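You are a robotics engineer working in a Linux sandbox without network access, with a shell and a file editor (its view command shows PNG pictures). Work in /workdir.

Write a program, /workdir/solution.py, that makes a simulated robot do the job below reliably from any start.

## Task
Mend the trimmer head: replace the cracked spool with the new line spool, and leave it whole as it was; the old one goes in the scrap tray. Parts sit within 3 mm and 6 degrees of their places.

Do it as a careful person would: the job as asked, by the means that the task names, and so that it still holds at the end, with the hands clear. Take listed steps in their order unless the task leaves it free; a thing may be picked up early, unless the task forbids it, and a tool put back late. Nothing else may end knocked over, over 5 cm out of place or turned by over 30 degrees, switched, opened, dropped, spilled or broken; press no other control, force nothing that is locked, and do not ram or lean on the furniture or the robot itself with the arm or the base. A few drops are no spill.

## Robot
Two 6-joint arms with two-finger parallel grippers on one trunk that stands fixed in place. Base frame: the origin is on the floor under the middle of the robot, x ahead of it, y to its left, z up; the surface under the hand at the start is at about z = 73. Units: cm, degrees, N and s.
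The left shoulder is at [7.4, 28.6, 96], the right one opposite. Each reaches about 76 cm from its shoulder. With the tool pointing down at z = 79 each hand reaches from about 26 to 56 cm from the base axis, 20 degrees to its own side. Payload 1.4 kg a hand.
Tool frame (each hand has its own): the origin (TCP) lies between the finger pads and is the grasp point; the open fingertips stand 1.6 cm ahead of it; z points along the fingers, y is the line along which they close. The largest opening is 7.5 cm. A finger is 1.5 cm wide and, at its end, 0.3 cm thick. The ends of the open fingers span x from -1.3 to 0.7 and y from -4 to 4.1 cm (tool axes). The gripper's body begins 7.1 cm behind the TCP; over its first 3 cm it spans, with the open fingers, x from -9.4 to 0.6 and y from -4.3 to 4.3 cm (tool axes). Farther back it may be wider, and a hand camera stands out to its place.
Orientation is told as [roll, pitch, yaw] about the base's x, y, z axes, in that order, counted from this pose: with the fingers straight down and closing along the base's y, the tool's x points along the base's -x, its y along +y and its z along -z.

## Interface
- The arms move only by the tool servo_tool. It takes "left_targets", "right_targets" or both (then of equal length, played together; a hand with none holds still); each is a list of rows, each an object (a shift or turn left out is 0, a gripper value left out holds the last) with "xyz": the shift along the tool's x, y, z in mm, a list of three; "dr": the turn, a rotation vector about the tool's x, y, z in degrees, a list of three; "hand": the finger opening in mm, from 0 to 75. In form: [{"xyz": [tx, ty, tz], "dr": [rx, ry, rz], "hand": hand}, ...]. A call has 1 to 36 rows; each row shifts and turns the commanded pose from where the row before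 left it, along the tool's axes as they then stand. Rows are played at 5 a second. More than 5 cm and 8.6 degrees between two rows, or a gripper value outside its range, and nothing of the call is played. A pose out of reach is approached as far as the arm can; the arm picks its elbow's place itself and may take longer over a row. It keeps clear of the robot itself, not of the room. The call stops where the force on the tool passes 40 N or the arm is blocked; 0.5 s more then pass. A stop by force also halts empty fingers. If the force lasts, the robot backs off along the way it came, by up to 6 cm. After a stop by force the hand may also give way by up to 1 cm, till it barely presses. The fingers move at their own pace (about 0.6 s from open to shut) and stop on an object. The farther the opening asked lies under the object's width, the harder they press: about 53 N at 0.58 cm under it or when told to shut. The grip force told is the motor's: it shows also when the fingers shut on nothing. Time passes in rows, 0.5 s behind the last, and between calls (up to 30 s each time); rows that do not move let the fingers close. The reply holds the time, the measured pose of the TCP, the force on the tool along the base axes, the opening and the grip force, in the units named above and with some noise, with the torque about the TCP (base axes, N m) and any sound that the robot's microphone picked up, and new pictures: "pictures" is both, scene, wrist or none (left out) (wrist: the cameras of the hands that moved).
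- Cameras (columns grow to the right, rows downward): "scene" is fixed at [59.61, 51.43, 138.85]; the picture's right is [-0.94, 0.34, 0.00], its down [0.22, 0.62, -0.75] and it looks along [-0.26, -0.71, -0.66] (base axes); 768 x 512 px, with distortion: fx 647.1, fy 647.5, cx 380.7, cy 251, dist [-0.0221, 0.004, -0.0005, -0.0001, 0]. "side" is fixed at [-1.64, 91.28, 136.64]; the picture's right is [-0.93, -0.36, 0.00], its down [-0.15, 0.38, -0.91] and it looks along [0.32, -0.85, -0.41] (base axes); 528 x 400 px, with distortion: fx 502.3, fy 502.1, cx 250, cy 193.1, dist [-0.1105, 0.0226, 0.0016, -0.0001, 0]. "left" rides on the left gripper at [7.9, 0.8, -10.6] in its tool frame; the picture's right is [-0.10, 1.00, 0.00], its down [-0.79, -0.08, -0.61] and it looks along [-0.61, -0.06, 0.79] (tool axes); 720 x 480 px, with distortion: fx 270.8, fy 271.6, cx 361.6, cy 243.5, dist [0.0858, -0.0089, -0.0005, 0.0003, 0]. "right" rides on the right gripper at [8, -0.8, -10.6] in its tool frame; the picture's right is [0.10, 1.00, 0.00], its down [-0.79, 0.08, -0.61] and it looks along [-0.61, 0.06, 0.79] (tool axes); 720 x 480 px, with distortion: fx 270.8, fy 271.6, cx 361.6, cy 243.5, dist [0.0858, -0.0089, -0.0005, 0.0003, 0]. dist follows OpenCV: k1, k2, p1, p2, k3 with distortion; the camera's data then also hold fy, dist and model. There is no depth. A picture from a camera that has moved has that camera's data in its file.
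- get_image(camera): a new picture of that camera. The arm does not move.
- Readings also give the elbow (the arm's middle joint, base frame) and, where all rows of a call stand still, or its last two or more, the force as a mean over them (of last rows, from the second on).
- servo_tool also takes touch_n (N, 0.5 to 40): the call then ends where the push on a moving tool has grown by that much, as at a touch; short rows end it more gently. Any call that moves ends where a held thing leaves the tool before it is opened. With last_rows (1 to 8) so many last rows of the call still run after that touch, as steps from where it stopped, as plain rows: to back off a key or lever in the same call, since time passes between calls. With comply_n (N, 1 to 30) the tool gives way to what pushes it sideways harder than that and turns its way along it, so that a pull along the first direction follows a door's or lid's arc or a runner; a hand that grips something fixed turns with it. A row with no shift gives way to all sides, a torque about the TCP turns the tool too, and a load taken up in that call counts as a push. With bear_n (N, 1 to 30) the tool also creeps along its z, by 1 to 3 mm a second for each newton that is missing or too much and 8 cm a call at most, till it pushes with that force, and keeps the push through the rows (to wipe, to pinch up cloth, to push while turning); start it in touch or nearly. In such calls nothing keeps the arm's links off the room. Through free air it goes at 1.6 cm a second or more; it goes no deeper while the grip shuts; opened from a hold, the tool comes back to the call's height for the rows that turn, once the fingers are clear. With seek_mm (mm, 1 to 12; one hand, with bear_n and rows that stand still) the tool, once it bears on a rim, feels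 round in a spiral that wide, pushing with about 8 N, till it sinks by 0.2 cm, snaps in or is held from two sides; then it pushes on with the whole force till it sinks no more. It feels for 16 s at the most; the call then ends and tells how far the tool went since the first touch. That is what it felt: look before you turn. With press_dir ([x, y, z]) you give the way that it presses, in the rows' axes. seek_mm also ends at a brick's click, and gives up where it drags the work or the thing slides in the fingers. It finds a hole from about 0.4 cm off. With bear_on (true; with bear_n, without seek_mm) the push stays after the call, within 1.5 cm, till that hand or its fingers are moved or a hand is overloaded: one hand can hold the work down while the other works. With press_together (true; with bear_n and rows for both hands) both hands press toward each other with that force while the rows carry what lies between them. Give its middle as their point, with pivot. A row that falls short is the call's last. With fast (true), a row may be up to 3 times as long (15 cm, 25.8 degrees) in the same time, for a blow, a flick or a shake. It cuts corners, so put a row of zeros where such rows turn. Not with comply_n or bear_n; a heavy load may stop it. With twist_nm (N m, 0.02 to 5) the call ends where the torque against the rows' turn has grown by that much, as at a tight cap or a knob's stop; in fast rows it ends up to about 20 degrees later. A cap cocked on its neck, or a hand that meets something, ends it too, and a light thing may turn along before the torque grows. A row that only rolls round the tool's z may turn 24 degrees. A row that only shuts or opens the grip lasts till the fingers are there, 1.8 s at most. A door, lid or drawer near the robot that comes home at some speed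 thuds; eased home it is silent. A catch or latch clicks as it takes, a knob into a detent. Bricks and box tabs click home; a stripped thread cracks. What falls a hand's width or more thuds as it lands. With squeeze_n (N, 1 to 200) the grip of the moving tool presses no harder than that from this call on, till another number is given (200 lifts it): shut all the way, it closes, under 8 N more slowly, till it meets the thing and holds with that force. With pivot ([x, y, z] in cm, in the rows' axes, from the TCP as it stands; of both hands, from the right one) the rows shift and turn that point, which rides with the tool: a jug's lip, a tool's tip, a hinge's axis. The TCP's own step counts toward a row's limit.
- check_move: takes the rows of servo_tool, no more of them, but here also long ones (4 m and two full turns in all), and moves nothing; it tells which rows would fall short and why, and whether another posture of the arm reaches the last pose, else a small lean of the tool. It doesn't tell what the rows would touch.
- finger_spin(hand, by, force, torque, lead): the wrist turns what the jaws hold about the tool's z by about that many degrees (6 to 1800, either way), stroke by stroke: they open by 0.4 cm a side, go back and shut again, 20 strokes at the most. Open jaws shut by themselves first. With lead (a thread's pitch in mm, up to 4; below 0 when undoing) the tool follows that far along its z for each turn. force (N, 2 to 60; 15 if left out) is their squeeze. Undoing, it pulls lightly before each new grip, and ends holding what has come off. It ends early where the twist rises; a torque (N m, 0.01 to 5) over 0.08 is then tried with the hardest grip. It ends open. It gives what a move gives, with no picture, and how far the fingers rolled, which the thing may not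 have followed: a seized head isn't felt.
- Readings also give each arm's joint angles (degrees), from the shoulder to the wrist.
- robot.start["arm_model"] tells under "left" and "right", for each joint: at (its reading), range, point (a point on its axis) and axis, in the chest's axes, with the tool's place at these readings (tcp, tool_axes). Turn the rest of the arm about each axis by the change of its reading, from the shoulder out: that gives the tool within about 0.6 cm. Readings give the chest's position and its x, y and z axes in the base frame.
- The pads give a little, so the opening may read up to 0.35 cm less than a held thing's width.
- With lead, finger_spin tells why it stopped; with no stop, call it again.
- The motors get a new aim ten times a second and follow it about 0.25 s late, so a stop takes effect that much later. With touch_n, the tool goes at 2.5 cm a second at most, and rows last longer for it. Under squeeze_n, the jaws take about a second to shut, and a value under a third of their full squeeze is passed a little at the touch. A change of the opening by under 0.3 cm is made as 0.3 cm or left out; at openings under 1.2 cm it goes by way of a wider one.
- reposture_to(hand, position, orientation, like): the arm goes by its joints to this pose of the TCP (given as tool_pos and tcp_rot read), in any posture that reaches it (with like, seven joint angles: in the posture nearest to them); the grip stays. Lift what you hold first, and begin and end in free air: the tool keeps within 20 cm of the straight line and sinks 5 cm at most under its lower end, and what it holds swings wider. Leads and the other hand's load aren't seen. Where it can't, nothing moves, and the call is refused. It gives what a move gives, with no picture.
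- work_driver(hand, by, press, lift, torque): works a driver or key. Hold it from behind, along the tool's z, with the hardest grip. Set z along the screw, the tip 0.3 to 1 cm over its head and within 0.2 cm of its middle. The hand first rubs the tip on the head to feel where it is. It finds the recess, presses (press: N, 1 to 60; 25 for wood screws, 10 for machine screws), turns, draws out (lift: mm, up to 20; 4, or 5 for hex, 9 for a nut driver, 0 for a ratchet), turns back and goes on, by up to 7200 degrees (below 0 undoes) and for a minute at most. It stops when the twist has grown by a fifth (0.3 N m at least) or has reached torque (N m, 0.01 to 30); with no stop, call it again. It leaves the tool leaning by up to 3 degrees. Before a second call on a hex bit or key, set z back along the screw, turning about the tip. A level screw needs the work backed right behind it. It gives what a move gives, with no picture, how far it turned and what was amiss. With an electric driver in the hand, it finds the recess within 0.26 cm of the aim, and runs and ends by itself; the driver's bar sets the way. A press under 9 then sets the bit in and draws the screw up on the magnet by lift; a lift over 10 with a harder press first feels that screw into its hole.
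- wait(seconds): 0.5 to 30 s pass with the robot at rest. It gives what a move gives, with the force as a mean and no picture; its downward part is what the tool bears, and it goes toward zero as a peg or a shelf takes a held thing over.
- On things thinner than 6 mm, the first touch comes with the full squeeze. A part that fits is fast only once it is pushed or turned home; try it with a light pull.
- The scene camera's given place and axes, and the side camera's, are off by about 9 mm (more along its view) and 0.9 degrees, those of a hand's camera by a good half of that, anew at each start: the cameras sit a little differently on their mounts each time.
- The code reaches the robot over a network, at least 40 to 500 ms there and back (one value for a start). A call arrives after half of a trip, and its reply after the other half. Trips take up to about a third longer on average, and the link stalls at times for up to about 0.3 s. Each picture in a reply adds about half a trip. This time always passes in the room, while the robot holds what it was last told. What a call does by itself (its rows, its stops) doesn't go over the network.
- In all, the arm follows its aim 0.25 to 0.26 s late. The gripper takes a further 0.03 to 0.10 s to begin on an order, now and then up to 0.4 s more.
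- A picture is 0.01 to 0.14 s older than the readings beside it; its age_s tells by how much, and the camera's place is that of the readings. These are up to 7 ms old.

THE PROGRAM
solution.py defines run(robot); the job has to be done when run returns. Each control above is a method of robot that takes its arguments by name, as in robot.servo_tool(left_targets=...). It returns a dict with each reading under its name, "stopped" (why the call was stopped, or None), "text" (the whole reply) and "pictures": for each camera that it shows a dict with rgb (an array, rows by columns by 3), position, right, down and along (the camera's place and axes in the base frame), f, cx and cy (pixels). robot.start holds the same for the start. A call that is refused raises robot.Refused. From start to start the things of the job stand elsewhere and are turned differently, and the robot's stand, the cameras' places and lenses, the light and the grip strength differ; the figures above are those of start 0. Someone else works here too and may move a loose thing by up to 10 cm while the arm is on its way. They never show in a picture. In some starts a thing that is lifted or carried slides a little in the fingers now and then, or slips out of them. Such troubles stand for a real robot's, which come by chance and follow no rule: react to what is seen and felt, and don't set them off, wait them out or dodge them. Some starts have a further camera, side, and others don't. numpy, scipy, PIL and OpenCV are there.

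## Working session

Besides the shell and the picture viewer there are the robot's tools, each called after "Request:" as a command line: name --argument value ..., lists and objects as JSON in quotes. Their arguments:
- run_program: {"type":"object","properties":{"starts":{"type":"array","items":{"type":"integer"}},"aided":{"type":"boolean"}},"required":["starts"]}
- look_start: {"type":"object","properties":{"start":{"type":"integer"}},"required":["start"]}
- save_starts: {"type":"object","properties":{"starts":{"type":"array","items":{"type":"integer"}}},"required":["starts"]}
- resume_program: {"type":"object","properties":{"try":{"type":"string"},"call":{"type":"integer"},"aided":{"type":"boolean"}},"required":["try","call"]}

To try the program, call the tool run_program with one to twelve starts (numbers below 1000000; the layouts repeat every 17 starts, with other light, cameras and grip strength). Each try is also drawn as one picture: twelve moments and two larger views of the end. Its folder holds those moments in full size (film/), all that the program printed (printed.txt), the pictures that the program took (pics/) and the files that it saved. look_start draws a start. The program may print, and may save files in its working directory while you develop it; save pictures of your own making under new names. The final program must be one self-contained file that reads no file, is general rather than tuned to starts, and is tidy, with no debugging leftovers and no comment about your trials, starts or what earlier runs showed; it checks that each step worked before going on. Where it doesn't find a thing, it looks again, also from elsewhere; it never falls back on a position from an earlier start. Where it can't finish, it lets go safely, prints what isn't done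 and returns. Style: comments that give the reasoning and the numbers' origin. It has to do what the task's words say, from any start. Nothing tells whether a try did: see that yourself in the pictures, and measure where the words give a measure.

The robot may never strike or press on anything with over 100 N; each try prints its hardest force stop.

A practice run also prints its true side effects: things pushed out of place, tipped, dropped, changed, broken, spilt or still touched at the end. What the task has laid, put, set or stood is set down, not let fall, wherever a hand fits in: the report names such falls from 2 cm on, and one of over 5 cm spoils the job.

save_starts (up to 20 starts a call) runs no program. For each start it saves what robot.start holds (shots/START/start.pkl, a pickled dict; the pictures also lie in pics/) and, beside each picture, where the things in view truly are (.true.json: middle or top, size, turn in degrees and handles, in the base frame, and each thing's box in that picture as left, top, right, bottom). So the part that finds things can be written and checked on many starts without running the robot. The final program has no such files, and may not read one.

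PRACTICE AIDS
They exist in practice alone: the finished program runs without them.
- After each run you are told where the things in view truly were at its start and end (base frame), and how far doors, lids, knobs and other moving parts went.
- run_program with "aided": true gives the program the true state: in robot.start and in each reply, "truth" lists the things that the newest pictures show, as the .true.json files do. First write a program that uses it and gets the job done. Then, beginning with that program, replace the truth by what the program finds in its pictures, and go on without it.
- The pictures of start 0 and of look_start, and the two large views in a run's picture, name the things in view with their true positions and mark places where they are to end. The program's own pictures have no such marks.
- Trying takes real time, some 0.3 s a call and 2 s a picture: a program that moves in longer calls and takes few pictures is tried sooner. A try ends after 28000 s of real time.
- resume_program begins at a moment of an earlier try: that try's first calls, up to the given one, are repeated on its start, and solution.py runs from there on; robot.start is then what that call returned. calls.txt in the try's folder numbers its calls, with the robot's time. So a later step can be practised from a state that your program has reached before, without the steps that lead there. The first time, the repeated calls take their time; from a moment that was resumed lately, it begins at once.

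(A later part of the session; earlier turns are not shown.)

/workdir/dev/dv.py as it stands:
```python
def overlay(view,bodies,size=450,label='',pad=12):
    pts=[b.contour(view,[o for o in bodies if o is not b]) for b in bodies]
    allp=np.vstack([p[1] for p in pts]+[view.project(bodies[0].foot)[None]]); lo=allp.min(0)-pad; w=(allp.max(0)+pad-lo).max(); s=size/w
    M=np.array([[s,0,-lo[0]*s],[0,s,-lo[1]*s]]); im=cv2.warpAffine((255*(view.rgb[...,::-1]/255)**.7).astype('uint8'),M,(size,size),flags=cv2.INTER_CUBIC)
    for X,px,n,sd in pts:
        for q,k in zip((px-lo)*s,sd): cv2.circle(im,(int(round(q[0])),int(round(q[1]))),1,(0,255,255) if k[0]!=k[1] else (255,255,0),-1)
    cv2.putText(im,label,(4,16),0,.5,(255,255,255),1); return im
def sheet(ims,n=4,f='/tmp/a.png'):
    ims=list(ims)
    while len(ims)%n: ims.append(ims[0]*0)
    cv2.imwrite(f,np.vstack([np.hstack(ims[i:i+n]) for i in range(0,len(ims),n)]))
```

```bash
cd /workdir/dev; cat p1_vision.py
```

```text
"""Mends a line trimmer's head: swaps its cracked spool for the new one and puts it together again.

The head is a stack, as its leaflet shows: housing, spool, bump knob and a cover that snaps on. Cover and knob
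are parked on the board, the cracked spool is set into the scrap tray, then new spool, knob and cover go in,
and the cover is pressed home and tried with a light pull.

The arms' readings are off by millimetres and degrees, which is more than the parts' play. All parts are round,
so their outlines are fitted to the hand cameras' pictures instead. A held part and the housing are fitted in
the same picture, so that the errors of arm and camera drop out of the distance between them.

Each step is chosen from the state that was last seen. A slip or a moved thing thus needs no plan of its own:
the robot looks again and goes on from there. Units are cm, degrees and N.
"""
from contextlib import suppress

import cv2
import numpy as np
from scipy.spatial.transform import Rotation, Slerp

# ---------------------------------------------------------------- the things

UP = np.array([0., 0., 1.])
BOARD_Z = 74.2  # the bench at about 73 plus the 1.2 cm board; each hand refines it from what stands there
TRAY_HALF = np.array([7.5, 6.25])  # the tray measures 15 x 12.5 x 2.8, with its floor 0.4 over the board
TRAY_RIM, TRAY_FLOOR = 2.8, .4
# The slab that carries the arms, measured in the pictures. It hides the near ground and is not to be hit.
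SLAB_LOW, SLAB_HIGH = np.array([-7.5, -44., 83.5]), np.array([16.5, 44., 88.])

# A tone is (log red/green, log green/blue, log brightness): light and colour cast only shift it. TONES gives
# each material as the cameras show it, less the board's wood. Shadows make brightness the least sure of the three.
WOOD, GREEN, RED, BLUE, LINE, PALE, GREY, BLACK, STEEL, FINGER, DULL, HIDDEN = range(12)
TONES = np.array([[0, 0, 0], [-.35, .03, -.15], [.7, -.2, -.2], [-.55, -.7, -.2], [.6, .35, -.45],
                  [-.17, -.22, .2], [-.2, -.33, -.3], [-.16, -.25, -1.], [-.18, -.25, .2], [0, 0, -.7]])
TONE_SPREAD = np.array([.08, .08, .4])
BOARD_TONE = np.array([.23, .39, 4.7])  # the wood's own tone; a camera's cast shifts its ratios by about 0.1
# The colour classes that each material may show. Shade can be much bluer than the light: it turns wood DULL,
# which grey things are in warm light, and it turns the housing's grey to blue.
CLASSES = {WOOD: (WOOD, DULL), GREEN: (GREEN,), RED: (RED,), BLUE: (BLUE,), LINE: (RED,), PALE: (GREY, DULL),
           **dict.fromkeys((GREY, BLACK, STEEL), (GREY, DULL, BLUE, BLACK))}
MAY_SHOW = np.array([np.isin(range(HIDDEN + 1), shown) for shown in CLASSES.values()])


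def spool_outline(body, line):
    """Two flanges with the wound line between them, and the hub on top."""
    return [(.94, 0, body), (4, 0, body), (4, .35, body), (3.8, .35, line), (3.8, 2.1, body), (4, 2.1, body),
            (4, 2.37, body), (1.57, 2.37, body), (1.57, 4.1, body), (.94, 4.1, body), (.94, 0, body)]


# Each part's section, measured in close pictures: (radius, height, material from here to the next corner).
OUTLINES = {name: np.array(line, float) for name, line in {
    'housing': [(0, 0, GREY), (6.8, 0, GREY), (6.8, 1.36, GREY), (6.55, 1.67, GREY), (2, 1.67, BLACK),
                (2, 3.02, BLACK), (5.05, 3.02, BLACK), (5.05, 5.3, BLACK), (4.6, 5.3, BLACK), (4.6, 6.4, BLACK),
                (4.4, 6.4, BLACK), (4.4, 3.35, BLACK), (.83, 3.35, BLACK), (.83, 5.95, STEEL), (0, 5.95, STEEL)],
    'cover': [(4.8, 0, GREEN), (5.1, 0, GREEN), (5.1, 1.12, GREEN), (4.95, 1.33, GREEN), (2.88, 1.33, GREEN),
              (2.88, 2.7, GREEN), (2.47, 2.7, GREEN), (2.47, 1.1, GREEN), (4.8, 1.1, GREEN), (4.8, 0, GREEN)],
    'knob': [(0, 0, RED), (2.8, 0, RED), (2.8, .2, RED), (2.4, .2, RED), (2.4, 3.04, RED), (1.9, 3.6, RED),
             (0, 3.6, RED)],
    'new spool': spool_outline(BLUE, LINE),
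    'cracked spool': spool_outline(PALE, PALE)}.items()}
# The height of each part's foot over the housing's when it sits in its place.
SEAT = {'housing': 0., 'cracked spool': 3.42, 'new spool': 3.42, 'knob': 5.8, 'cover': 5.4}
# Colours, radius and height of the widest face, by which each part is first spotted.
DISCS = {'housing': (CLASSES[GREY] + (RED,), 6.8, 1.), 'cover': ((GREEN,), 5.1, .9), 'knob': ((RED,), 2.8, 1.6),
         'new spool': ((BLUE,), 4., 2.4), 'cracked spool': (CLASSES[PALE], 4., 2.4)}

# A finger's silhouette as the hand's camera sees it (tool axes, y counted from the pad), scaled to the
# gripper's data: 1.5 cm wide, with its tip 1.6 cm ahead of the TCP.
FINGERTIP = np.array([(-1.03, 0, 1.), (-.8, 0, 1.18), (-.61, 0, 1.42), (-.33, 0, 1.54), (-.04, 0, 1.6),
                      (.33, 0, 1.54), (.66, .02, 1.5), (.66, .24, 1.48), (.63, .31, 1.3), (.62, .37, 1.07),
                      (.63, .45, .52), (.64, .53, .03), (.61, .62, -.36), (.6, .7, -.8), (.6, .81, -1.21)])
FINGER_ROOT = np.array([(.65, .9, -1.5), (-3.4, 0, -1.5), (.65, 0, -1.5), (.65, 3.5, -4.8), (-9.4, 0, -6.5),
                        (.65, 3.5, -7), (-4, 0, -7)])


# ---------------------------------------------------------------- geometry

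def unit(v):
    return v / np.linalg.norm(v, axis=-1, keepdims=True)


def angle(a, b):
    return np.degrees(np.arccos(np.clip(a @ b, -1, 1)))


def apart(a, b):
    """Distance in the first two coordinates: of places on the level, of tones whatever their brightness."""
    return np.linalg.norm(a[..., :2] - b[..., :2], axis=-1)


def turn_onto(a, b):
    """The smallest rotation that takes direction a to direction b."""
    return Rotation.from_rotvec(np.cross(a, b) / np.sinc(angle(a, b) / 180)).as_matrix()


def about(axis, degrees):
    """Rotation matrices about one of the base's axes (0, 1, 2), for one angle or an array of them."""
    vectors = np.asarray(degrees, float)[..., None] * np.eye(3)[axis]
    return Rotation.from_rotvec(vectors.reshape(-1, 3), degrees=True).as_matrix().reshape(vectors.shape + (3,))


def frame_of(axis):
    """Some right-handed frame with this axis as its z."""
    x = unit(np.cross([0., 1., 0.] if abs(axis[1]) < .9 else [1., 0., 0.], axis))
    return np.column_stack([x, np.cross(axis, x), axis])


def ring(middle, radius, count):
    a = np.linspace(0, 2 * np.pi, count, endpoint=False)
    return middle + radius * np.column_stack([np.cos(a), np.sin(a), 0 * a])


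def level_grid(step):
    """Points of all the ground that the arms can reach, as rows along y and columns along x."""
    return np.stack(np.meshgrid(np.arange(-15, 80, step), np.arange(-70, 75, step)), -1)


def at_height(xy, z):
    xy = np.asarray(xy, float)[..., :2]
    return np.concatenate([xy, np.full(xy.shape[:-1] + (1,), float(z))], -1)


def from_slab(points):
    return apart(points, points[..., :2].clip(SLAB_LOW[:2], SLAB_HIGH[:2]))


def behind_slab(eye, points):
    """Whether the slab, taken 1 cm larger for the errors of the eye's place, is in the way to each point."""
    ray = points - eye + 1e-9
    near, far = (SLAB_LOW - 1 - eye) / ray, (SLAB_HIGH + [1, 1, 0] - eye) / ray
    enter, leave = np.minimum(near, far).max(-1), np.maximum(near, far).min(-1)
    return (enter < leave) & (enter < 1) & (leave > 0)


# ---------------------------------------------------------------- seeing

def tone(rgb):
    log = np.log(rgb + 8.)  # the 8 keeps the grain of dark pixels from swinging the ratios
    return np.stack([log[..., 0] - log[..., 1], log[..., 1] - log[..., 2], np.log(rgb.mean(-1) + 8.)], -1)


class View:
    """A picture with its camera model. hand is the Hand that took it, or None for a fixed camera."""

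    def __init__(self, pic, hand=None):
        self.hand = hand
        self.rgb = np.asarray(pic['rgb'], np.float32)
        self.pos = np.array(pic['position'], float)
        self.axes = np.array([pic['right'], pic['down'], pic['along']], float)
        self.f = np.array([pic['f'], pic.get('fy', pic['f'])], float)
        self.centre = np.array([pic['cx'], pic['cy']], float)
        self.dist = np.array(pic.get('dist', np.zeros(5)), float)
        self.clear = np.ones(self.rgb.shape[:2], np.uint8)
        self._colours = None

    def swing(self, turn, pivot):
        self.pos, self.axes = pivot + turn @ (self.pos - pivot), self.axes @ turn.T

    def _warp(self, q):
        """OpenCV's distortion. The radius is capped just beyond the corners, lest far points fold back in."""
        k1, k2, p1, p2, k3 = self.dist
        x, y = q[..., 0], q[..., 1]
        r = np.minimum(x * x + y * y, 3.)
        g = 1 + r * (k1 + r * (k2 + r * k3))
        return np.stack([x * g + 2 * p1 * x * y + p2 * (r + 2 * x * x),
                         y * g + p1 * (r + 2 * y * y) + 2 * p2 * x * y], -1)

    def project(self, points):
        c = (points - self.pos) @ self.axes.T
        return self._warp(c[..., :2] / np.maximum(c[..., 2:], 1e-3)) * self.f + self.centre

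    def rays(self, px):
        seen = (px - self.centre) / self.f
        q = seen.copy()
        for _ in range(8):
            q += .85 * (seen - self._warp(q))
        return unit(np.concatenate([q, np.ones_like(q[..., :1])], -1) @ self.axes)

    def sample(self, px, image):
        px = np.clip(px, -9, 9999).astype(np.float32)
        return cv2.remap(image, px[..., 0], px[..., 1], cv2.INTER_LINEAR)

    def pixel(self, px, image):
        h, w = self.clear.shape
        i = np.rint(np.clip(px, 0, [w - 1, h - 1])).astype(int)
        return image[i[..., 1], i[..., 0]]

    def shows(self, px, points):
        """Which points lie in the picture, neither behind the fingers nor behind the slab."""
        inside = (px > 2).all(-1) & (px < np.array(self.clear.shape[::-1]) - 3).all(-1)
        return inside & (self.pixel(px, self.clear) > 0) & ~behind_slab(self.pos, points)

    def hide_fingers(self, tcp, R, opening):
        """Masks both fingers, and all below the row where the gripper's own parts begin to fill the picture."""
        for side in (1, -1):
            for shape in (np.vstack([FINGERTIP, FINGER_ROOT[:3]]), FINGER_ROOT):
                px = self.project(tcp + (shape + [0, opening / 2, 0]) * [1, side, 1] @ R.T)
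                cv2.fillConvexPoly(self.clear, cv2.convexHull(np.rint(px).astype(np.int32)), 0)
        self.clear[int(self.project(tcp + R @ [.65, 0, -4.])[1]):] = 0
        self.clear = cv2.erode(self.clear, np.ones((5, 5), np.uint8))

    def board_tone(self, tones):
        """The commonest colour of the ground in front of the robot among those near BOARD_TONE. The bench is
        greyer and other wood is redder, each by 0.2 or more."""
        ground = at_height(level_grid(1.5)[15:-8, 12:52], BOARD_Z)
        px = self.project(ground)
        t = self.pixel(px, tones)[self.shows(px, ground)]
        t = np.vstack([t[t[:, 2] > np.log(40)], BOARD_TONE])  # darker pixels have no telling colour
        some = t[::len(t) // 300 + 1]
        crowd = (apart(some[:, None], some) < .05).sum(1)
        wood = some[(crowd * np.exp(-(apart(some, BOARD_TONE) / .12) ** 2)).argmax()]
        return np.median(t[apart(t, wood) < .07], 0)

    def colours(self):
        """Each pixel's colour class, judged against the board so that the camera's cast drops out.
        The borders lie between the materials' TONES."""
        if self._colours is None:
            tones = tone(cv2.GaussianBlur(self.rgb, (0, 0), 1.2))
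            u, v, light = np.moveaxis(tones - self.board_tone(tones), -1, 0)
            warmth, redness = u + v, u - .6 * v
            plain = np.abs(redness) < .12
            tests = {BLUE: (warmth < -.75) & (redness < .3), RED: (redness > .27) & (warmth > -.3),
                     GREEN: redness < np.where(warmth > -.55, -.17, -.3), WOOD: plain & (warmth > -.17),
                     BLACK: light < -.85, DULL: plain & (warmth > -.38)}
            self._colours = np.select(list(tests.values()), list(tests), GREY)
        return self._colours

    def colour_at(self, points):
        px = self.project(points)
        return np.where(self.shows(px, points), self.pixel(px, self.colours()), HIDDEN)


class Body:
    """One round part, or the housing with the parts seated in it: the middle of its foot and its axis."""

    def __init__(self, names, foot, axis=UP):
        self.names, self.foot, self.axis = list(names), np.array(foot, float), np.array(axis, float)
        self.name = self.names[0]
        lines = [OUTLINES[n] + [0, SEAT[n] - SEAT[self.name], 0] for n in self.names]
        self.faces = np.vstack([np.hstack([line[:-1, :2], line[1:, :2], line[:-1, 2:]]) for line in lines])
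        self.radius, self.height = self.faces[:, :2].max(0)

    def cast(self, origin, rays):
        """Distance and material at which each ray first meets a face. Every face is taken as a cone."""
        F = frame_of(self.axis)
        o, d = (origin - self.foot) @ F, (rays @ F)[..., None, :]
        r0, z0, r1, z1, material = self.faces.T
        z1 = np.where(np.abs(z1 - z0) < 1e-3, z0 + 1e-3, z1)
        k = (r1 - r0) / (z1 - z0)
        m, n = r0 + k * (o[2] - z0), k * d[..., 2]
        a = d[..., 0] ** 2 + d[..., 1] ** 2 - n * n + 1e-12
        b = o[0] * d[..., 0] + o[1] * d[..., 1] - m * n
        disc = b * b - a * (o[0] ** 2 + o[1] ** 2 - m * m)
        root, best = np.sqrt(np.maximum(disc, 0)), np.full(a.shape, np.inf)
        for t in ((-b - root) / a, (-b + root) / a):
            s = (o[2] + t * d[..., 2] - z0) / (z1 - z0)
            best = np.minimum(best, np.where((disc > 0) & (t > 0) & (s >= 0) & (s <= 1), t, np.inf))
        depth = best.min(-1)
        return depth, np.where(np.isfinite(depth), material[best.argmin(-1)], WOOD).astype(int)

    def contour(self, view, others):
        """The visible edges: points, their pixels and normals, and the material due on either side."""
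        F = frame_of(self.axis)
        o = (view.pos - self.foot) @ F
        scale, off_axis = view.f[0] / np.linalg.norm(o), np.hypot(*o[:2])
        points, tangents = [], []
        for r, z, r1, z1, _ in self.faces:
            if r > 0:  # each corner of the section is a circle, sampled about every 3 pixels
                circle = ring(0, 1, int(np.clip(2 * r * scale, 24, 120)))
                points.append(r * circle + z * UP)
                tangents.append(np.cross(UP, circle))
            if r == r1 and abs(z1 - z) > .9 and off_axis > r:  # a wall shows two straight flanks
                h = np.linspace(z, z1, int(3 * abs(z1 - z)) + 2)[1:-1]
                for a in np.arctan2(o[1], o[0]) + np.array([-1, 1]) * np.arccos(r / off_axis):
                    points.append([r * np.cos(a), r * np.sin(a), 0] + h[:, None] * UP)
                    tangents.append(np.tile(UP, (len(h), 1)))
        X = np.vstack(points) @ F.T + self.foot
        px = view.project(X)
        normal = unit(view.project(X + .01 * np.vstack(tangents) @ F.T) - px + 1e-9)[:, ::-1] * [1, -1]
        spots = px[:, None] + np.array([-2.5, -.15, .15, 2.5])[:, None] * normal[:, None]
        rays = view.rays(np.clip(spots, -50, 2 * view.centre + 50))
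        rays = np.concatenate([rays, unit(X - view.pos)[:, None]], 1)
        depth, material = self.cast(view.pos, rays)
        for other in others:
            d, m = other.cast(view.pos, rays)
            depth, material = np.minimum(depth, d), np.where(d < depth, m, material)
        # An edge is of use if nothing hides it and no other change of material lies within the lens's blur.
        keep = (depth[:, 4] > np.linalg.norm(X - view.pos, axis=1) - .04) & view.shows(spots, X[:, None]).all(1)
        keep &= (material[:, 0] == material[:, 1]) & (material[:, 2] == material[:, 3])
        return X[keep], px[keep], normal[keep], material[keep][:, 1:3]


def edge_response(view, px, normal, sides, reach):
    """How much of the expected step in tone there is along each normal, in half pixels up to reach."""
    t = np.arange(-2 * reach - 6, 2 * reach + 7) / 2
    line = px[:, None] + t[:, None] * normal[:, None]
    along = (normal[:, ::-1] * [-1, 1])[:, None]
    rgb = sum(view.sample(line + k * along, view.rgb) for k in (-1, 0, 1)) / 3
    crease = sides[:, 0] == sides[:, 1]
    step = TONES[sides[:, 1]] - TONES[sides[:, 0]] + 1e-3 * crease[:, None]
    w = step / TONE_SPREAD ** 2
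    tones = tone(rgb)
    change = (tones[:, 8:-4] + tones[:, 9:-3] - tones[:, 4:-8] - tones[:, 3:-9]) / 2
    rise = np.einsum('ntc,nc->nt', change, w / (w * step).sum(1, keepdims=True)) * ~crease[:, None]
    # Only shading tells a crease, or the pale spool from steel, and it may go either way.
    shading = np.abs(change[..., 2]) / TONE_SPREAD[2] * (crease | (sides == PALE).any(1))[:, None]
    # Glare bleaches a colour, but leaves it brighter than the black housing.
    glare = .4 * change[..., 2] * np.diff(-1. * (sides == BLACK))
    return t[6:-6], np.maximum.reduce([rise, shading, glare]), rgb


def trust(sides):
    """The weight of an edge. A crease counts less than a change of colour, but not on the pale spool,
    which has little else."""
    return np.where((sides[:, 0] == sides[:, 1]) & (sides[:, 0] != PALE), .3, 1)


def find_edges(view, px, normal, sides, reach):
    """Offset in pixels of the real edge along each normal, and the weight that it deserves."""
    t, response, rgb = edge_response(view, px, normal, sides, reach)
    rows = np.arange(len(px))
    response = response * ((response >= np.roll(response, 1, 1)) & (response >= np.roll(response, -1, 1)))
    response[:, [0, -1]] = 0
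    i = (response * np.exp(-(t / reach) ** 2)).argmax(1)
    # The fraction of a pixel comes from the mix of channels that best ignores shading on both sides.
    local = rgb[rows[:, None], i[:, None] + np.arange(13)].astype(float)
    A, B = local[:, 1:3].mean(1), local[:, 10:12].mean(1)
    cov = 9 * np.eye(3) + .05 * (A[:, :, None] * A[:, None] + B[:, :, None] * B[:, None])
    signal = np.einsum('ntc,nc->nt', local, np.linalg.solve(cov, (B - A)[..., None])[..., 0])
    slope = np.maximum(signal[:, 2:] - signal[:, :-2], 0) ** 2 + 1e-12
    offset = t[i] + (slope * (np.arange(11) - 5) / 2).sum(1) / slope.sum(1)
    # A tenth of the expected step may be grain; four tenths is a sure edge.
    return offset, np.clip((response[rows, i] - .1) / .3, 0, 1) * trust(sides)


def edge_jacobian(view, X, px, normal, moves):
    """How many pixels each edge point goes along its normal for a unit of each move."""
    return np.column_stack([((view.project(X + 1e-3 * m) - px) * normal).sum(1) / 1e-3 for m in moves])


def robust_step(J, offset, weight, slack, prior, gone):
    """Least squares that lets go of edges over slack pixels off. Neighbouring edge points err
    together, so each counts as if it were good to 1.5 px only."""
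    move = np.zeros(J.shape[1])
    for _ in range(6):
        w = weight / (1 + ((offset - J @ move) / slack) ** 2) / 1.5 ** 2
        move = np.linalg.solve(J.T @ (J * w[:, None]) + prior, J.T @ (w * offset) - prior @ gone)
    return move


def slide(view, body, others, reach):
    """Shifts the body by up to reach pixels, and nearer or farther, to where its outline meets the most edges."""
    X, px, normal, sides = body.contour(view, others)
    if len(X) < 20:
        return
    t, response, _ = edge_response(view, px, normal, sides, 2 * reach)
    response = np.minimum(response, .7) * trust(sides)[:, None]
    sight = X.mean(0) - view.pos
    across = np.arange(-reach, reach + .1) / view.f[0]
    grid = np.stack(np.meshgrid(across, across, np.linspace(-.006, .006, 7) * reach), -1).reshape(-1, 3)
    grid = grid @ frame_of(unit(sight)).T * np.linalg.norm(sight)
    shift = grid @ edge_jacobian(view, X, px, normal, np.eye(3)).T
    i = np.clip(np.rint(2 * (shift - t[0])), 0, len(t) - 1).astype(int)
    body.foot = body.foot + grid[response[np.arange(len(X)), i].sum(1).argmax()]


def fit(view, body, others, shift, tilt, reach):
    """Moves the body onto its edges in the picture. shift (cm), tilt (degrees) and reach (pixels) say how far
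    off it may be. Returns the share of its outline that was found within a pixel: over 0.6 for a right fit in
    fair light, and under 0.5 for a wrong one."""
    prior = np.diag(1 / np.r_[np.broadcast_to(shift, 3), np.radians([tilt, tilt])] ** 2)
    foot, axis = body.foot.copy(), body.axis.copy()
    slide(view, body, others, reach)
    for span, slack in ((5, 2.), (4, 1.2), (3, .8), (2, .5), (2, .5)):
        X, px, normal, sides = body.contour(view, others)
        if len(X) < 20:
            return 0.
        offset, weight = find_edges(view, px, normal, sides, span)
        F = frame_of(body.axis)[:, :2]
        J = edge_jacobian(view, X, px, normal, [*np.eye(3), *(np.cross(e, X - body.foot) for e in F.T)])
        gone = np.r_[body.foot - foot, np.cross(axis, body.axis) @ F]
        move = robust_step(J, offset, weight, slack, prior, gone)
        body.foot = body.foot + move[:3]
        body.axis = Rotation.from_rotvec(F @ move[3:]).apply(body.axis)
    border = trust(sides) == 1
    return ((weight > .3) & (np.abs(offset - J @ move) < 1))[border].sum() / max(border.sum(), 40)


def colour_match(view, body, others):
    """The share of the body's visible surface that has the colour it should have, and the share of
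    the body that is in view."""
    middle = body.foot + body.axis * body.height / 2
    g = np.linspace(-1, 1, 31) * np.hypot(body.radius, body.height / 2)
    points = middle + np.stack(np.meshgrid(g, g, [0]), -1).reshape(-1, 3) @ frame_of(unit(middle - view.pos)).T
    rays = unit(points - view.pos)
    depth, due = body.cast(view.pos, rays)
    seen, on_body = view.colour_at(points), np.isfinite(depth)
    visible = on_body & (seen != HIDDEN)
    for other in others:
        visible &= other.cast(view.pos, rays)[0] > depth
    right = MAY_SHOW[due, seen] & visible
    return right.sum() / max(visible.sum(), 10), visible.sum() / max(on_body.sum(), 1)


def total(image, kernel):
    """The sum under the kernel, at each place of the image."""
    return cv2.filter2D(image.astype(np.float32), -1, kernel.astype(np.float32), borderType=cv2.BORDER_CONSTANT)


def in_sight(view, points, others):
    """Which of these points the picture shows, with none of the bodies in the way."""
    shown = view.shows(view.project(points), points)
    rays = unit(points - view.pos)
    for other in others:
        miss = np.linalg.norm(np.cross(rays, other.foot - view.pos), axis=-1)
        close = shown & (miss < other.radius + other.height)
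        shown[close] = np.isinf(other.cast(view.pos, rays[close])[0])
    return shown


def likely_places(view, names, z, others):
    """The feet of up to three discs of the right colour and size, for a body that stands at z.
    The picture is laid flat at the height of the body's widest face, where that face is a circle."""
    colours, radius, height = DISCS[names[0]]
    widest = radius
    if names[1:] and names[-1] == 'cover':  # the closed head is told by its top, which has the plainer colours
        colours, radius, height = (GREEN, RED), DISCS['cover'][1], SEAT['cover'] + 1.3
    step = .4
    grid = level_grid(step)
    points = at_height(grid, z + height)
    shown = in_sight(view, points, others)
    seen = np.where(shown, view.colour_at(points), HIDDEN)

    def share(mask, inner, outer):
        r = np.hypot(*np.meshgrid(*[np.arange(-outer // step, outer // step + 1) * step] * 2))
        kernel = (r >= inner) & (r <= outer)
        return total(mask, kernel) / np.maximum(total(shown, kernel), .35 * kernel.sum())

    # The colour should fill the disc and end at its edge. Wood round it tells it from the leaflet's drawings.
    mine = np.isin(seen, colours)
    inside = share(mine, 0, radius)
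    score = inside - share(mine, radius + .2, radius + 1.7) + .5 * share(seen == WOOD, widest + .5, widest + 3.5)
    score[inside < .4] = 0
    places = []
    while len(places) < 3 and score.max() > .5:
        xy = grid.reshape(-1, 2)[score.argmax()]
        places.append(at_height(xy, z))
        score[apart(grid, xy) < radius / 2] = 0
    return places


def find_tray(view, z, others):
    """(score, middle, yaw) of the best rim-sized rectangle with edges all round, wood beside it and none in it.
    Bare steel has no colour of its own, so this goes by shape, in the picture laid flat at the rim's height."""
    step = .45
    grid = level_grid(step)
    rim = at_height(grid, z + TRAY_RIM)
    shown = in_sight(view, rim, others)
    wood = (view.colour_at(rim) == WOOD) & shown
    light = view.sample(view.project(rim), cv2.GaussianBlur(tone(view.rgb)[..., 2], (0, 0), .8))
    slope = np.stack(np.gradient(light)[::-1], -1)
    offsets = np.stack(np.meshgrid(*[np.arange(-26, 27) * step] * 2), -1)

    def share(count, kernel):
        return count / np.maximum(total(shown, kernel), .6 * kernel.sum())

    def best_at(yaw):
        axes = about(2, yaw)[:2, :2]
        q = np.abs(offsets @ axes) - TRAY_HALF
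        d = q.max(-1)
        line = (np.abs(d + .1) < step / 2) & (q.min(-1) < -1.3)  # the rim without its rounded corners
        across, on_rim = np.abs(slope @ axes), 0
        for k in (0, 1):  # an edge counts if brightness changes by 5 % across this side and little along it
            edge = cv2.dilate(((across[..., k] - 2 * across[..., 1 - k]) / .05).clip(0, 1), np.ones((2, 2)))
            on_rim = on_rim + total(edge * shown, line & (q.argmax(-1) == k))
        # The tray may stand at the board's corner, so wood is asked for beside one long and one short side only.
        beside = [(d > 0) & (d < 1.2) & (q[..., k] < -1.3) for k in (0, 1)]
        on_board = np.minimum(*[share(total(wood, strip), strip) for strip in beside]).clip(0, .6) / .6
        score = share(on_rim, line) * np.sqrt(on_board) - 4 * total(wood, d < -.3) / (d < -.3).sum()
        return score.max(), grid.reshape(-1, 2)[score.argmax()], yaw

    coarse = max((best_at(yaw) for yaw in range(-90, 90, 6)), key=lambda found: found[0])
    return max((coarse, best_at(coarse[2] - 2), best_at(coarse[2] + 2)), key=lambda found: found[0])


def finger_shift(view, tcp, R, opening):
    """Where the fingertips show in the picture against where they should (tool axes), and the share of their
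    outline that was found. This is the error of the camera's mount as far as it bears on a grip."""
    k = np.arange(0, len(FINGERTIP) - 1, 1 / 3) + 1 / 6
    along = np.diff(FINGERTIP, axis=0)[k.astype(int)]
    points = FINGERTIP[k.astype(int)] + (k % 1)[:, None] * along + [0, opening / 2, 0]
    points, along = np.vstack([points, points * [1, -1, 1]]) @ R.T, np.vstack([along, along * [-1, 1, -1]]) @ R.T
    roll = np.cross(view.axes[2], points)
    sides = np.tile([FINGER, WOOD], (len(points), 1))

    def outline(shift):
        X = tcp + points + shift[:3] + shift[3] * roll
        px = view.project(X)
        return X, px, unit(view.project(X + .01 * along) - px)[:, ::-1] * [1, -1]

    # The mount is off by about 5 mm and half a degree, so a search over 2 cm covers it.
    light = cv2.GaussianBlur(tone(view.rgb)[..., 2], (0, 0), .8)
    across = np.arange(-2, 2.01, .1)
    grid = np.stack(np.meshgrid(across, across, np.arange(-2, 2.1, .25)), -1).reshape(-1, 3) @ view.axes
    px, normal = view.project(tcp + points[::2] + grid[:, None]), outline(np.zeros(4))[2][::2]
    contrast = view.sample(px + 1.5 * normal, light) - view.sample(px - 1.5 * normal, light)
    shift = np.r_[grid[np.clip(contrast, -.1, .3).mean(1).argmax()], 0]
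    for span, slack in ((4, 1.5), (3, .8), (2, .5), (2, .5)):
        X, px, normal = outline(shift)
        offset, weight = find_edges(view, px, normal, sides, span)
        J = edge_jacobian(view, X, px, normal, [*np.eye(3), roll])
        move = robust_step(J, offset, weight, slack, np.diag([1, 1, 1, 1e4]), shift)
        shift = shift + move
    return shift[:3] @ R, np.mean((weight > .3) & (np.abs(offset - J @ move) < .8))
```

```bash
cd /workdir/dev; ls ../runs | grep 027; for s in 2 4 6; do echo == $s; head -30 ../runs/027_start$s/printed.txt | cut -c1-200; ls ../runs/027_start$s; done; cat lg.py
```

```text
027_start1
027_start13
027_start2
027_start4
027_start6
027_start8
== 2
25 Setback: the cover slipped from the fingers.
65 Setback: the knob slipped from the fingers.
106 Setback: the new spool slipped from the fingers.
148 Setback: the fingers shut to 5.31 cm, which is not the width of the knob.
160 Setback: the fingers shut to 5.46 cm, which is not the width of the knob.
172 Setback: the fingers shut to 5.55 cm, which is not the width of the knob.
184 Setback: the fingers shut to 5.49 cm, which is not the width of the knob.
196 Setback: the fingers shut to 5.49 cm, which is not the width of the knob.
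208 Setback: the fingers shut to 5.49 cm, which is not the width of the knob.
220 Setback: the fingers shut to 5.49 cm, which is not the width of the knob.
232 Setback: the fingers shut to 5.49 cm, which is not the width of the knob.
244 Setback: the fingers shut to 5.49 cm, which is not the width of the knob.
256 Setback: the fingers shut to 5.55 cm, which is not the width of the knob.
268 Setback: the fingers shut to 5.49 cm, which is not the width of the knob.
280 Setback: the fingers shut to 5.55 cm, which is not the width of the knob.
292 Setback: the fingers shut to 5.49 cm, which is not the width of the knob.
304 Setback: the fingers shut to 5.52 cm, which is not the width of the knob.
316 Setback: the fingers shut to 5.52 cm, which is not the width of the knob.
328 Setback: the fingers shut to 5.49 cm, which is not the width of the knob.
340 Setback: the fingers shut to 5.55 cm, which is not the width of the knob.
352 Setback: the fingers shut to 5.49 cm, which is not the width of the knob.
364 Setback: the fingers shut to 5.52 cm, which is not the width of the knob.
376 Setback: the fingers shut to 5.49 cm, which is not the width of the knob.
388 Setback: the fingers shut to 5.49 cm, which is not the width of the knob.
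400 Setback: the fingers shut to 5.52 cm, which is not the width of the knob.
412 Setback: the fingers shut to 5.46 cm, which is not the width of the knob.
424 Setback: the fingers shut to 5.52 cm, which is not the width of the knob.
424 Giving up, as the setbacks do not end.
428 Not done: the knob is not fitted; the cover is not fitted; the cover is not known to be fast.
calls.txt
film
film.png
log.pkl
pics
printed.txt
solution.py
trace.txt
== 4
25 Setback: the cover slipped from the fingers.
29 Looking for the new spool from elsewhere.
41 Setback: the new spool was not under the hand.
44 Looking for the new spool from elsewhere.
59 Setback: the new spool was not under the hand.
62 Looking for the new spool from elsewhere.
74 Setback: the new spool was not under the hand.
77 Looking for the new spool from elsewhere.
110 Giving up, as the new spool was not found.
112 Not done: the cracked spool is not in the scrap tray; the new spool is not fitted; the knob is not fitted; the cover is not fitted; the cover is not known to be fast.
calls.txt
film
film.png
log.pkl
pics
printed.txt
solution.py
trace.txt
== 6
47 Setback: the knob slipped from the fingers.
113 Setback: the fingers shut to 5.53 cm, which is not the width of the knob.
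125 Setback: the fingers shut to 5.61 cm, which is not the width of the knob.
137 Setback: the fingers shut to 5.59 cm, which is not the width of the knob.
149 Setback: the fingers shut to 5.58 cm, which is not the width of the knob.
161 Setback: the fingers shut to 5.3 cm, which is not the width of the knob.
173 Setback: the fingers shut to 5.71 cm, which is not the width of the knob.
185 Setback: the fingers shut to 5.67 cm, which is not the width of the knob.
197 Setback: the fingers shut to 5.65 cm, which is not the width of the knob.
208 Setback: the fingers met something on the way down to the knob.
218 Setback: the fingers met something on the way down to the knob.
228 Setback: the fingers met something on the way down to the knob.
238 Setback: the fingers met something on the way down to the knob.
248 Setback: the fingers met something on the way down to the knob.
258 Setback: the fingers met something on the way down to the knob.
268 Setback: the fingers met something on the way down to the knob.
278 Setback: the fingers met something on the way down to the knob.
288 Setback: the fingers met something on the way down to the knob.
298 Setback: the fingers met something on the way down to the knob.
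308 Setback: the fingers met something on the way down to the knob.
318 Setback: the fingers met something on the way down to the knob.
328 Setback: the fingers met something on the way down to the knob.
338 Setback: the fingers met something on the way down to the knob.
348 Setback: the fingers met something on the way down to the knob.
358 Setback: the fingers met something on the way down to the knob.
368 Setback: the fingers met something on the way down to the knob.
378 Setback: the fingers met something on the way down to the knob.
378 Giving up, as the setbacks do not end.
381 Not done: the knob is not fitted; the cover is not fitted; the cover is not known to be fast.
calls.txt
film
film.png
log.pkl
pics
printed.txt
solution.py
trace.txt
import pickle,glob,sys,cv2,numpy as np
exec(open('/workdir/dev/p1_vision.py').read()); exec(open('/workdir/dev/dv.py').read())
np.set_printoptions(precision=2,suppress=True,linewidth=190)
def load(r): return pickle.load(open(glob.glob(f'/workdir/runs/*{r}/log.pkl')[0] if '_' in str(r) else glob.glob(f'/workdir/runs/{int(r):03d}_*/log.pkl')[0],'rb'))
class H: pass
def mkview(L,d):
    p=L[d['id']]; v=View(dict(rgb=cv2.imdecode(p[1],1)[...,::-1],position=d['pos'],right=d['axes'][0],down=d['axes'][1],along=d['axes'][2],f=d['f'][0],fy=d['f'][1],cx=d['centre'][0],cy=d['centre'][1],dist=d['dist']))
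    v.clear=np.unpackbits(p[2]).reshape(v.clear.shape); v.truth=p[3]
    if d['hand']: v.hand=H(); v.hand.side,v.hand.tcp,v.hand.R,v.hand.opening,v.hand.floor=d['hand']
    return v
PAL=np.array([[60,140,200],[0,200,0],[0,0,255],[255,0,0],[0,0,0],[0,0,0],[128,128,128],[0,0,0],[0,0,0],[0,0,0],[110,150,170]],np.uint8)
def full(v,bodies=(),label='',classes=False):
    im=PAL[v.colours()].copy() if classes else (255*(v.rgb[...,::-1]/255)**.7).astype('uint8').copy()
    im[v.clear==0]=im[v.clear==0]//2+np.uint8([60,0,60])
    for b in bodies:
        for q in b.contour(v,[o for o in bodies if o is not b])[1]: cv2.circle(im,tuple(np.rint(q).astype(int).tolist()),0,(0,255,255),-1)
    cv2.putText(im,label,(4,16),0,.6,(255,255,255),2); return cv2.resize(im,(720,480))
if __name__=='__main__':
    L=load(sys.argv[1]); ims=[]; mode=sys.argv[2]
    for i in map(int,sys.argv[3:]):
        e=L[i]; v=mkview(L,e[1]); B=[Body(*e[2])]+[Body(*o) for o in e[3]] if e[0]!='tray' else []
        if mode=='z': ims.append(overlay(v,B[:1]+[b for b in B[1:] if np.linalg.norm((b.foot-B[0].foot)[:2])<6],400,str(i)))
        else:
            ims.append(full(v,B,str(i)))
            if mode=='c': ims.append(full(v,B,str(i),True))
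    sheet(ims,4 if mode=='z' else 2)
```

```bash
cd /workdir/dev; ls ../runs/027_start2/film ../runs/027_start2/pics | head -60; grep -n "knob" ../runs/027_start2/trace.txt | sed -n 1,40p | cut -c1-200
```

```text
../runs/027_start2/film:
00_0s.png
01_19s.png
02_52s.png
03_77s.png
04_118s.png
05_151s.png
06_212s.png
07_264s.png
08_368s.png
09_452s.png
10_590s.png
11_622s.png

../runs/027_start2/pics:
000_left.json
000_left.png
000_right.json
000_right.png
000_scene.json
000_scene.png
000_side.json
000_side.png
001_left.json
001_left.png
002_right.json
002_right.png
003_scene.json
003_scene.png
004_side.json
004_side.png
005_right.json
005_right.png
009_right.json
009_right.png
012_right.json
012_right.png
015_right.json
015_right.png
024_right.json
024_right.png
028_right.json
028_right.png
031_right.json
031_right.png
034_right.json
034_right.png
037_right.json
037_right.png
046_right.json
046_right.png
048_right.json
048_right.png
057_right.json
057_right.png
061_right.json
061_right.png
065_right.json
065_right.png
073_right.json
29: 47    64 grip knob right [ 0.  0. 20.] 2.86
33: 57    77 closed knob [36.66 -3.86 82.67] 4.68 F [ 0.8 -0.2  1. ]
34: 60    80 held #75 right knob 1 [36.59 -3.96 82.97] tilt 0.16 e 0.93 c  v  T[36.8, -5.1] z82.8 t0
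36: 63    84 held #80 right knob 1 [ 38.18 -27.52  83.38] tilt 0.85 e 0.93 c  v  T[38.1, -27.7] z83.4 t1
37: 63    84 STAGE knob new spool [ 1.41 -0.08  0.  ]
38: 65    88 ## Setback: the knob slipped from the fingers.
39: 66    88 detect #84 right knob 1 [ 37.45 -27.74  75.2 ] tilt 1.83 e 0.0 c 0.06 v 0.84 T[48.3, -26.6] z74.2 t180
40: 66    88 detect #85 right knob 1 [35.17 -4.13 79.33] tilt 1.91 e 0.05 c 0.0 v 0.72 T[48.3, -26.6] z74.2 t180
41: 66    88 detect #86 right knob 1 [ 49.03 -26.38  74.42] tilt 3.47 e 0.55 c 0.99 v 1.0 T[48.3, -26.6] z74.2 t180
42: 66    88 detect #87 right knob 1 [ 48.98 -26.42  74.47] tilt 11.43 e 0.63 c 0.99 v 1.0 T[48.3, -26.6] z74.2 t180
43: 66    88 detect #88 right knob 1 [ 48.93 -26.42  74.54] tilt 2.69 e 0.52 c 0.99 v 1.0 T[48.3, -26.6] z74.2 t180
44: 66    88 detect #89 right knob 1 [36.15 -2.74 82.86] tilt 24.27 e 0.07 c 0.0 v 0.13 T[48.3, -26.6] z74.2 t180
45: 66    88 detect #90 right knob 1 [37.09 -3.33 81.55] tilt 26.4 e 0.1 c 0.0 v 0.17 T[48.3, -26.6] z74.2 t180
46: 66    88 detect #91 right knob 1 [36.41 -2.97 81.68] tilt 28.57 e 0.03 c 0.0 v 0.24 T[48.3, -26.6] z74.2 t180
47: 66    88 detect #92 right knob 1 [36.6  -3.12 81.84] tilt 30.16 e 0.33 c 0.0 v 0.3 T[48.3, -26.6] z74.2 t180
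48: 66    88 detect #93 right knob 1 [37.03 -0.02 81.29] tilt 26.57 e 0.0 c 0.0 v 0.16 T[48.3, -26.6] z74.2 t180
49: 66    88 detect #94 right knob 1 [35.41 -4.96 80.18] tilt 31.52 e 0.1 c 0.0 v 0.82 T[48.3, -26.6] z74.2 t180
50: 66    88 detect #95 right knob 1 [35.52 -5.02 80.61] tilt 25.76 e 0.23 c 0.0 v 0.78 T[48.3, -26.6] z74.2 t180
51: 66    88 detect #96 right knob 1 [38.53 -0.37 81.42] tilt 26.57 e 0.0 c 0.0 v 0.01 T[48.3, -26.6] z74.2 t180
52: 66    88 detect #97 right knob 1 [ 40.84 -26.38  75.23] tilt 0.66 e 0.1 c 0.0 v 0.8 T[48.3, -26.6] z74.2 t180
53: 66    88 detect #98 right knob 1 [ 37.76 -26.49  73.78] tilt 1.04 e 0.0 c 0.04 v 0.48 T[48.3, -26.6] z74.2 t180
54: 66    88 detect #99 right knob 1 [ 36.62 -27.12  75.53] tilt 2.21 e 0.0 c 0.06 v 0.84 T[48.3, -26.6] z74.2 t180
55: 66    88 detect #100 right knob 1 [ 38.22 -28.5   72.03] tilt 0.0 e 0.0 c 0.36 v 0.07 T[48.3, -26.6] z74.2 t180
56: 66    88 detect #101 right knob 1 [ 36.97 -27.24  71.84] tilt 0.0 e 0.0 c 0.5 v 0.06 T[48.3, -26.6] z74.2 t180
57: 66    88 detect #102 right knob 1 [ 37.76 -28.49  74.11] tilt 1.34 e 0.0 c 0.04 v 0.56 T[48.3, -26.6] z74.2 t180
139:138   200 grip knob right [  0. -15.  70.] 6.06
140:141   205 detect #238 right knob 1 [ 48.76 -26.22  75.36] tilt 11.27 e 0.48 c 0.98 v 1.0 T[48.3, -26.6] z74.2 t180
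141:141   205 detect #239 right knob 1 [ 48.64 -26.01  75.28] tilt 0.25 e 0.43 c 0.99 v 1.0 T[48.3, -26.6] z74.2 t180
142:141   205 detect #240 right knob 1 [ 48.72 -26.09  75.32] tilt 0.78 e 0.43 c 0.98 v 1.0 T[48.3, -26.6] z74.2 t180
143:141   205 detect #241 right knob 1 [ 48.49 -25.94  75.29] tilt 0.72 e 0.39 c 0.98 v 1.0 T[48.3, -26.6] z74.2 t180
144:141   205 detect #242 right knob 1 [ 48.75 -26.02  75.12] tilt 12.76 e 0.44 c 0.99 v 1.0 T[48.3, -26.6] z74.2 t180
145:141   205 detect #243 right knob 1 [ 48.75 -26.21  75.36] tilt 11.41 e 0.47 c 0.98 v 1.0 T[48.3, -26.6] z74.2 t180
146:141   205 detect #244 right knob 1 [ 48.68 -26.13  75.3 ] tilt 12.74 e 0.46 c 0.99 v 1.0 T[48.3, -26.6] z74.2 t180
147:141   205 detect #245 right knob 1 [ 48.67 -26.13  75.31] tilt 12.77 e 0.45 c 0.99 v 1.0 T[48.3, -26.6] z74.2 t180
148:141   205 detect #246 right knob 1 [ 48.79 -26.24  75.34] tilt 11.21 e 0.46 c 0.98 v 1.0 T[48.3, -26.6] z74.2 t180
149:141   205 detect #247 right knob 1 [ 48.32 -26.81  76.24] tilt 11.88 e 0.39 c 0.92 v 1.0 T[48.3, -26.6] z74.2 t180
150:144   210 detect #251 right knob 1 [ 48.73 -26.11  75.23] tilt 11.8 e 0.43 c 0.97 v 1.0 T[48.3, -26.6] z74.2 t180
151:144   210 detect #252 right knob 1 [ 48.64 -26.02  75.17] tilt 2.39 e 0.38 c 0.97 v 1.0 T[48.3, -26.6] z74.2 t180
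152:144   210 detect #253 right knob 1 [ 48.62 -25.96  75.21] tilt 0.55 e 0.35 c 0.99 v 1.0 T[48.3, -26.6] z74.2 t180
153:144   210 detect #254 right knob 1 [ 47.79 -27.22  76.75] tilt 0.82 e 0.44 c 0.81 v 1.0 T[48.3, -26.6] z74.2 t180
```

View /workdir/runs/027_start2/film.png

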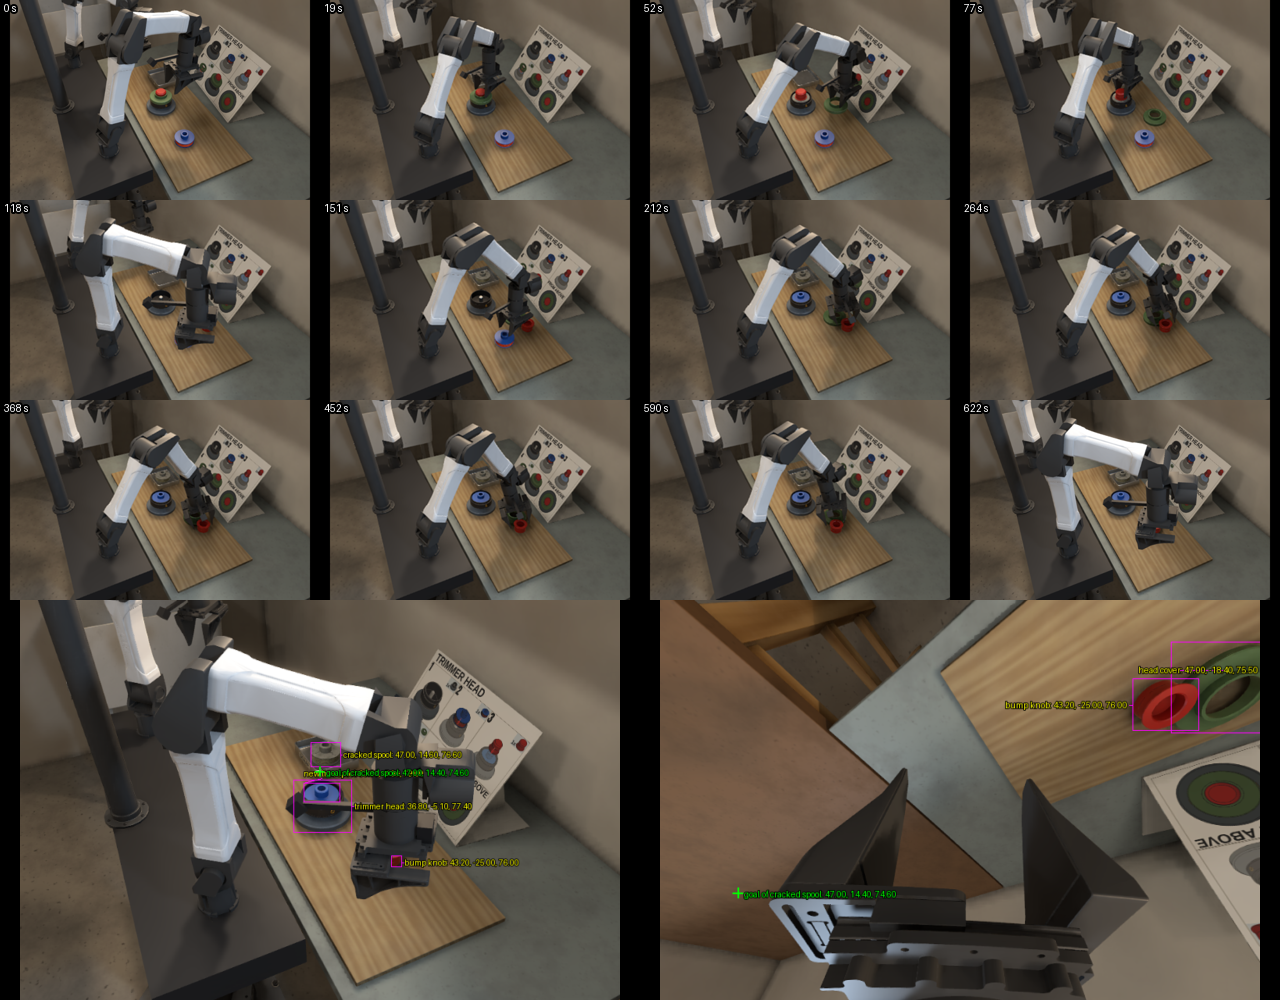

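```bash
cd /workdir/runs; for d in $(grep -l "slipped" 0{0,1,2}*/printed.txt | xargs -n1 dirname); do if ! grep -q STAGE $d/trace.txt 2>/dev/null; then echo "== $d"; grep -h -B4 -A2 "slipped from" $d/trace.txt 2>/dev/null | cut -c1-170; fi; done | head -150
```

```text
== 013_start2
 79   134 detect #113 right new spool 1 [ 36.43 -28.22  74.15] tilt 0.89 e 1.0 c 0.92 v 0.99 T[36.4, -28.3] z74.2 t0
 81   136 near [ 0.14 -0.04  1.01] F [-1.9 -0.8  0.7]
 83   140 closed new spool [ 36.59 -28.22  78.46] 3.09 F [0.1 0.4 3. ]
 84   143 !! None stopped in row 8 (right hand): the held thing left the tool; the commanded pose is now the [] [36.68, -28.22, 81.2]
 84   143 ## the new spool slipped from the fingers
 87   146 detect #122 right new spool 1 [ 36.64 -28.35  74.13] tilt 1.26 e 0.96 c 0.95 v 1.0 T[36.5, -28.5] z74.2 t0
 87   146 settle body (['new spool'], array([ 36.64, -28.35,  74.13]), array([-0.02, -0.01,  1.  ])) seat [37.3  -4.06 77.45]
== 020_start100
113   201 detect #185 right knob 1 [ 42.91 -27.99  73.93] tilt 0.37 e 0.98 c 1.0 v 1.0 
115   205 near [0.18 0.04 1.12] F [-0.4 -0.8  1.4]
117   209 closed knob [ 42.91 -28.06  76.41] 4.68 F [-0.6  0.1  1.8]
119   213 !! None stopped in row 4 (right hand): the held thing left the tool; the commanded pose is now the [] [42.94, -27.98, 84.14]
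119   213 ## Setback: the knob slipped from the fingers.
121   215 detect #194 right knob 1 [ 43.02 -28.29  74.01] tilt 0.29 e 1.0 c 1.0 v 1.0 
121   215 grip knob right [  0. -15.  20.] 4.92
== 020_start109
 89   156 closed new spool [ 43.36 -19.6   78.11] 3.1 F [-0.4 -0.2  4.5]
 92   160 held #144 right new spool 1 [ 43.34 -19.55  81.43] tilt 0.09 e 1.0 c  v  
 92   160 place 0.86 housing [32.11  6.54 77.57] 30
 94   165 !! None stopped in row 7 (right hand): the held thing left the tool; the commanded pose is now the [] [36.61, -6.17, 89.18]
 94   165 ## Setback: the new spool slipped from the fingers.
 96   166 detect #150 right new spool 1 [36.78 -7.37 74.81] tilt 3.09 e 0.03 c 0.57 v 0.97 
 96   166 detect #151 right new spool 1 [31.71  5.64 76.25] tilt 3.9 e 0.56 c 0.0 v 0.47 
== 020_start111
 14    18 near [0.11 0.11 1.03] F [-0.4 -0.5  0.8]
 16    22 closed cover [30.85 -5.87 82.66] 5.7 F [-2.7 -2.1  1.3]
 17    24 !! pop  [] [30.95, -5.82, 85.38]
 18    26 !! None stopped in row 2 (right hand): the held thing left the tool; the commanded pose is now the [] [30.93, -5.8, 88.11]
 18    26 ## Setback: the cover slipped from the fingers.
 20    27 detect #23 right cover 1 [31.01 -5.78 74.21] tilt 0.0 e 0.0 c 0.0 v 0.0 
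 20    27 detect #24 right cover 1 [30.9  -5.79 79.72] tilt 0.47 e 0.94 c 0.85 v 0.9 
== 026_start129
 86   146 detect #111 right new spool 1 [ 38.42 -23.42  74.08] tilt 0.77 e 1.0 c 0.91 v 0.99 
 88   150 near [-0.08  0.09  1.04] F [ 0.8 -0.7  0.6]
 90   154 closed new spool [ 38.37 -23.29  78.25] 3.11 F [-0.2  0.8  2.2]
 92   158 !! None stopped in row 4 (right hand): the held thing left the tool; the commanded pose is now the [] [38.4, -23.36, 85.97]
 92   158 ## Setback: the new spool slipped from the fingers.
 94   160 detect #120 right new spool 1 [ 38.46 -23.25  74.13] tilt 0.16 e 1.0 c 0.92 v 1.0 
 94   160 grip new spool right [ 0. -5. 20.] 0.76
== 026_start131
 70   103 held #86 left cracked spool 1 [21.34 11.12 89.78] tilt 0.51 e 0.67 c  v  
 70   103 tray #87 0.67 [43.5  16.85] 84 None
 70   103 place 0.28 tray [43.5  16.85 74.49] 30
 71   106 !! thud stopped in row 5 (left hand): the held thing left the tool; the commanded pose is now the  [] [31.08, 11.58, 93.76]
 71   106 ## Setback: the cracked spool slipped from the fingers.
 73   107 detect #92 left cracked spool 1 [32.66  9.87 75.28] tilt 4.05 e 0.12 c 0.18 v 1.0 
 73   107 detect #93 left cracked spool 1 [28.98 -5.41 78.21] tilt 5.58 e 0.45 c 0.99 v 0.84 
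== 026_start133
 67   104 held #100 left cracked spool 1 [33.52 -9.29 81.13] tilt 1.45 e 0.71 c  v  
 67   104 place 0.85 tray [38.1  16.85 74.4 ] 20
 68   104 lookout tcp [26.12  4.24 89.86] rpy [  1.15 -10.14 -20.14] middle [38.1  16.85 76.8 ] cost -9.66
 69   105 !! None stopped in row 1 (left hand): the held thing left the tool; the commanded pose is now the  [] [33.45, -9.16, 87.21]
 69   105 ## Setback: the cracked spool slipped from the fingers.
 71   106 detect #105 left cracked spool 1 [32.14 -7.54 75.78] tilt 1.62 e 0.12 c 0.96 v 0.42 
 71   106 detect #106 left cracked spool 1 [33.33 -8.56 80.38] tilt 5.52 e 0.53 c 0.96 v 0.95 
```

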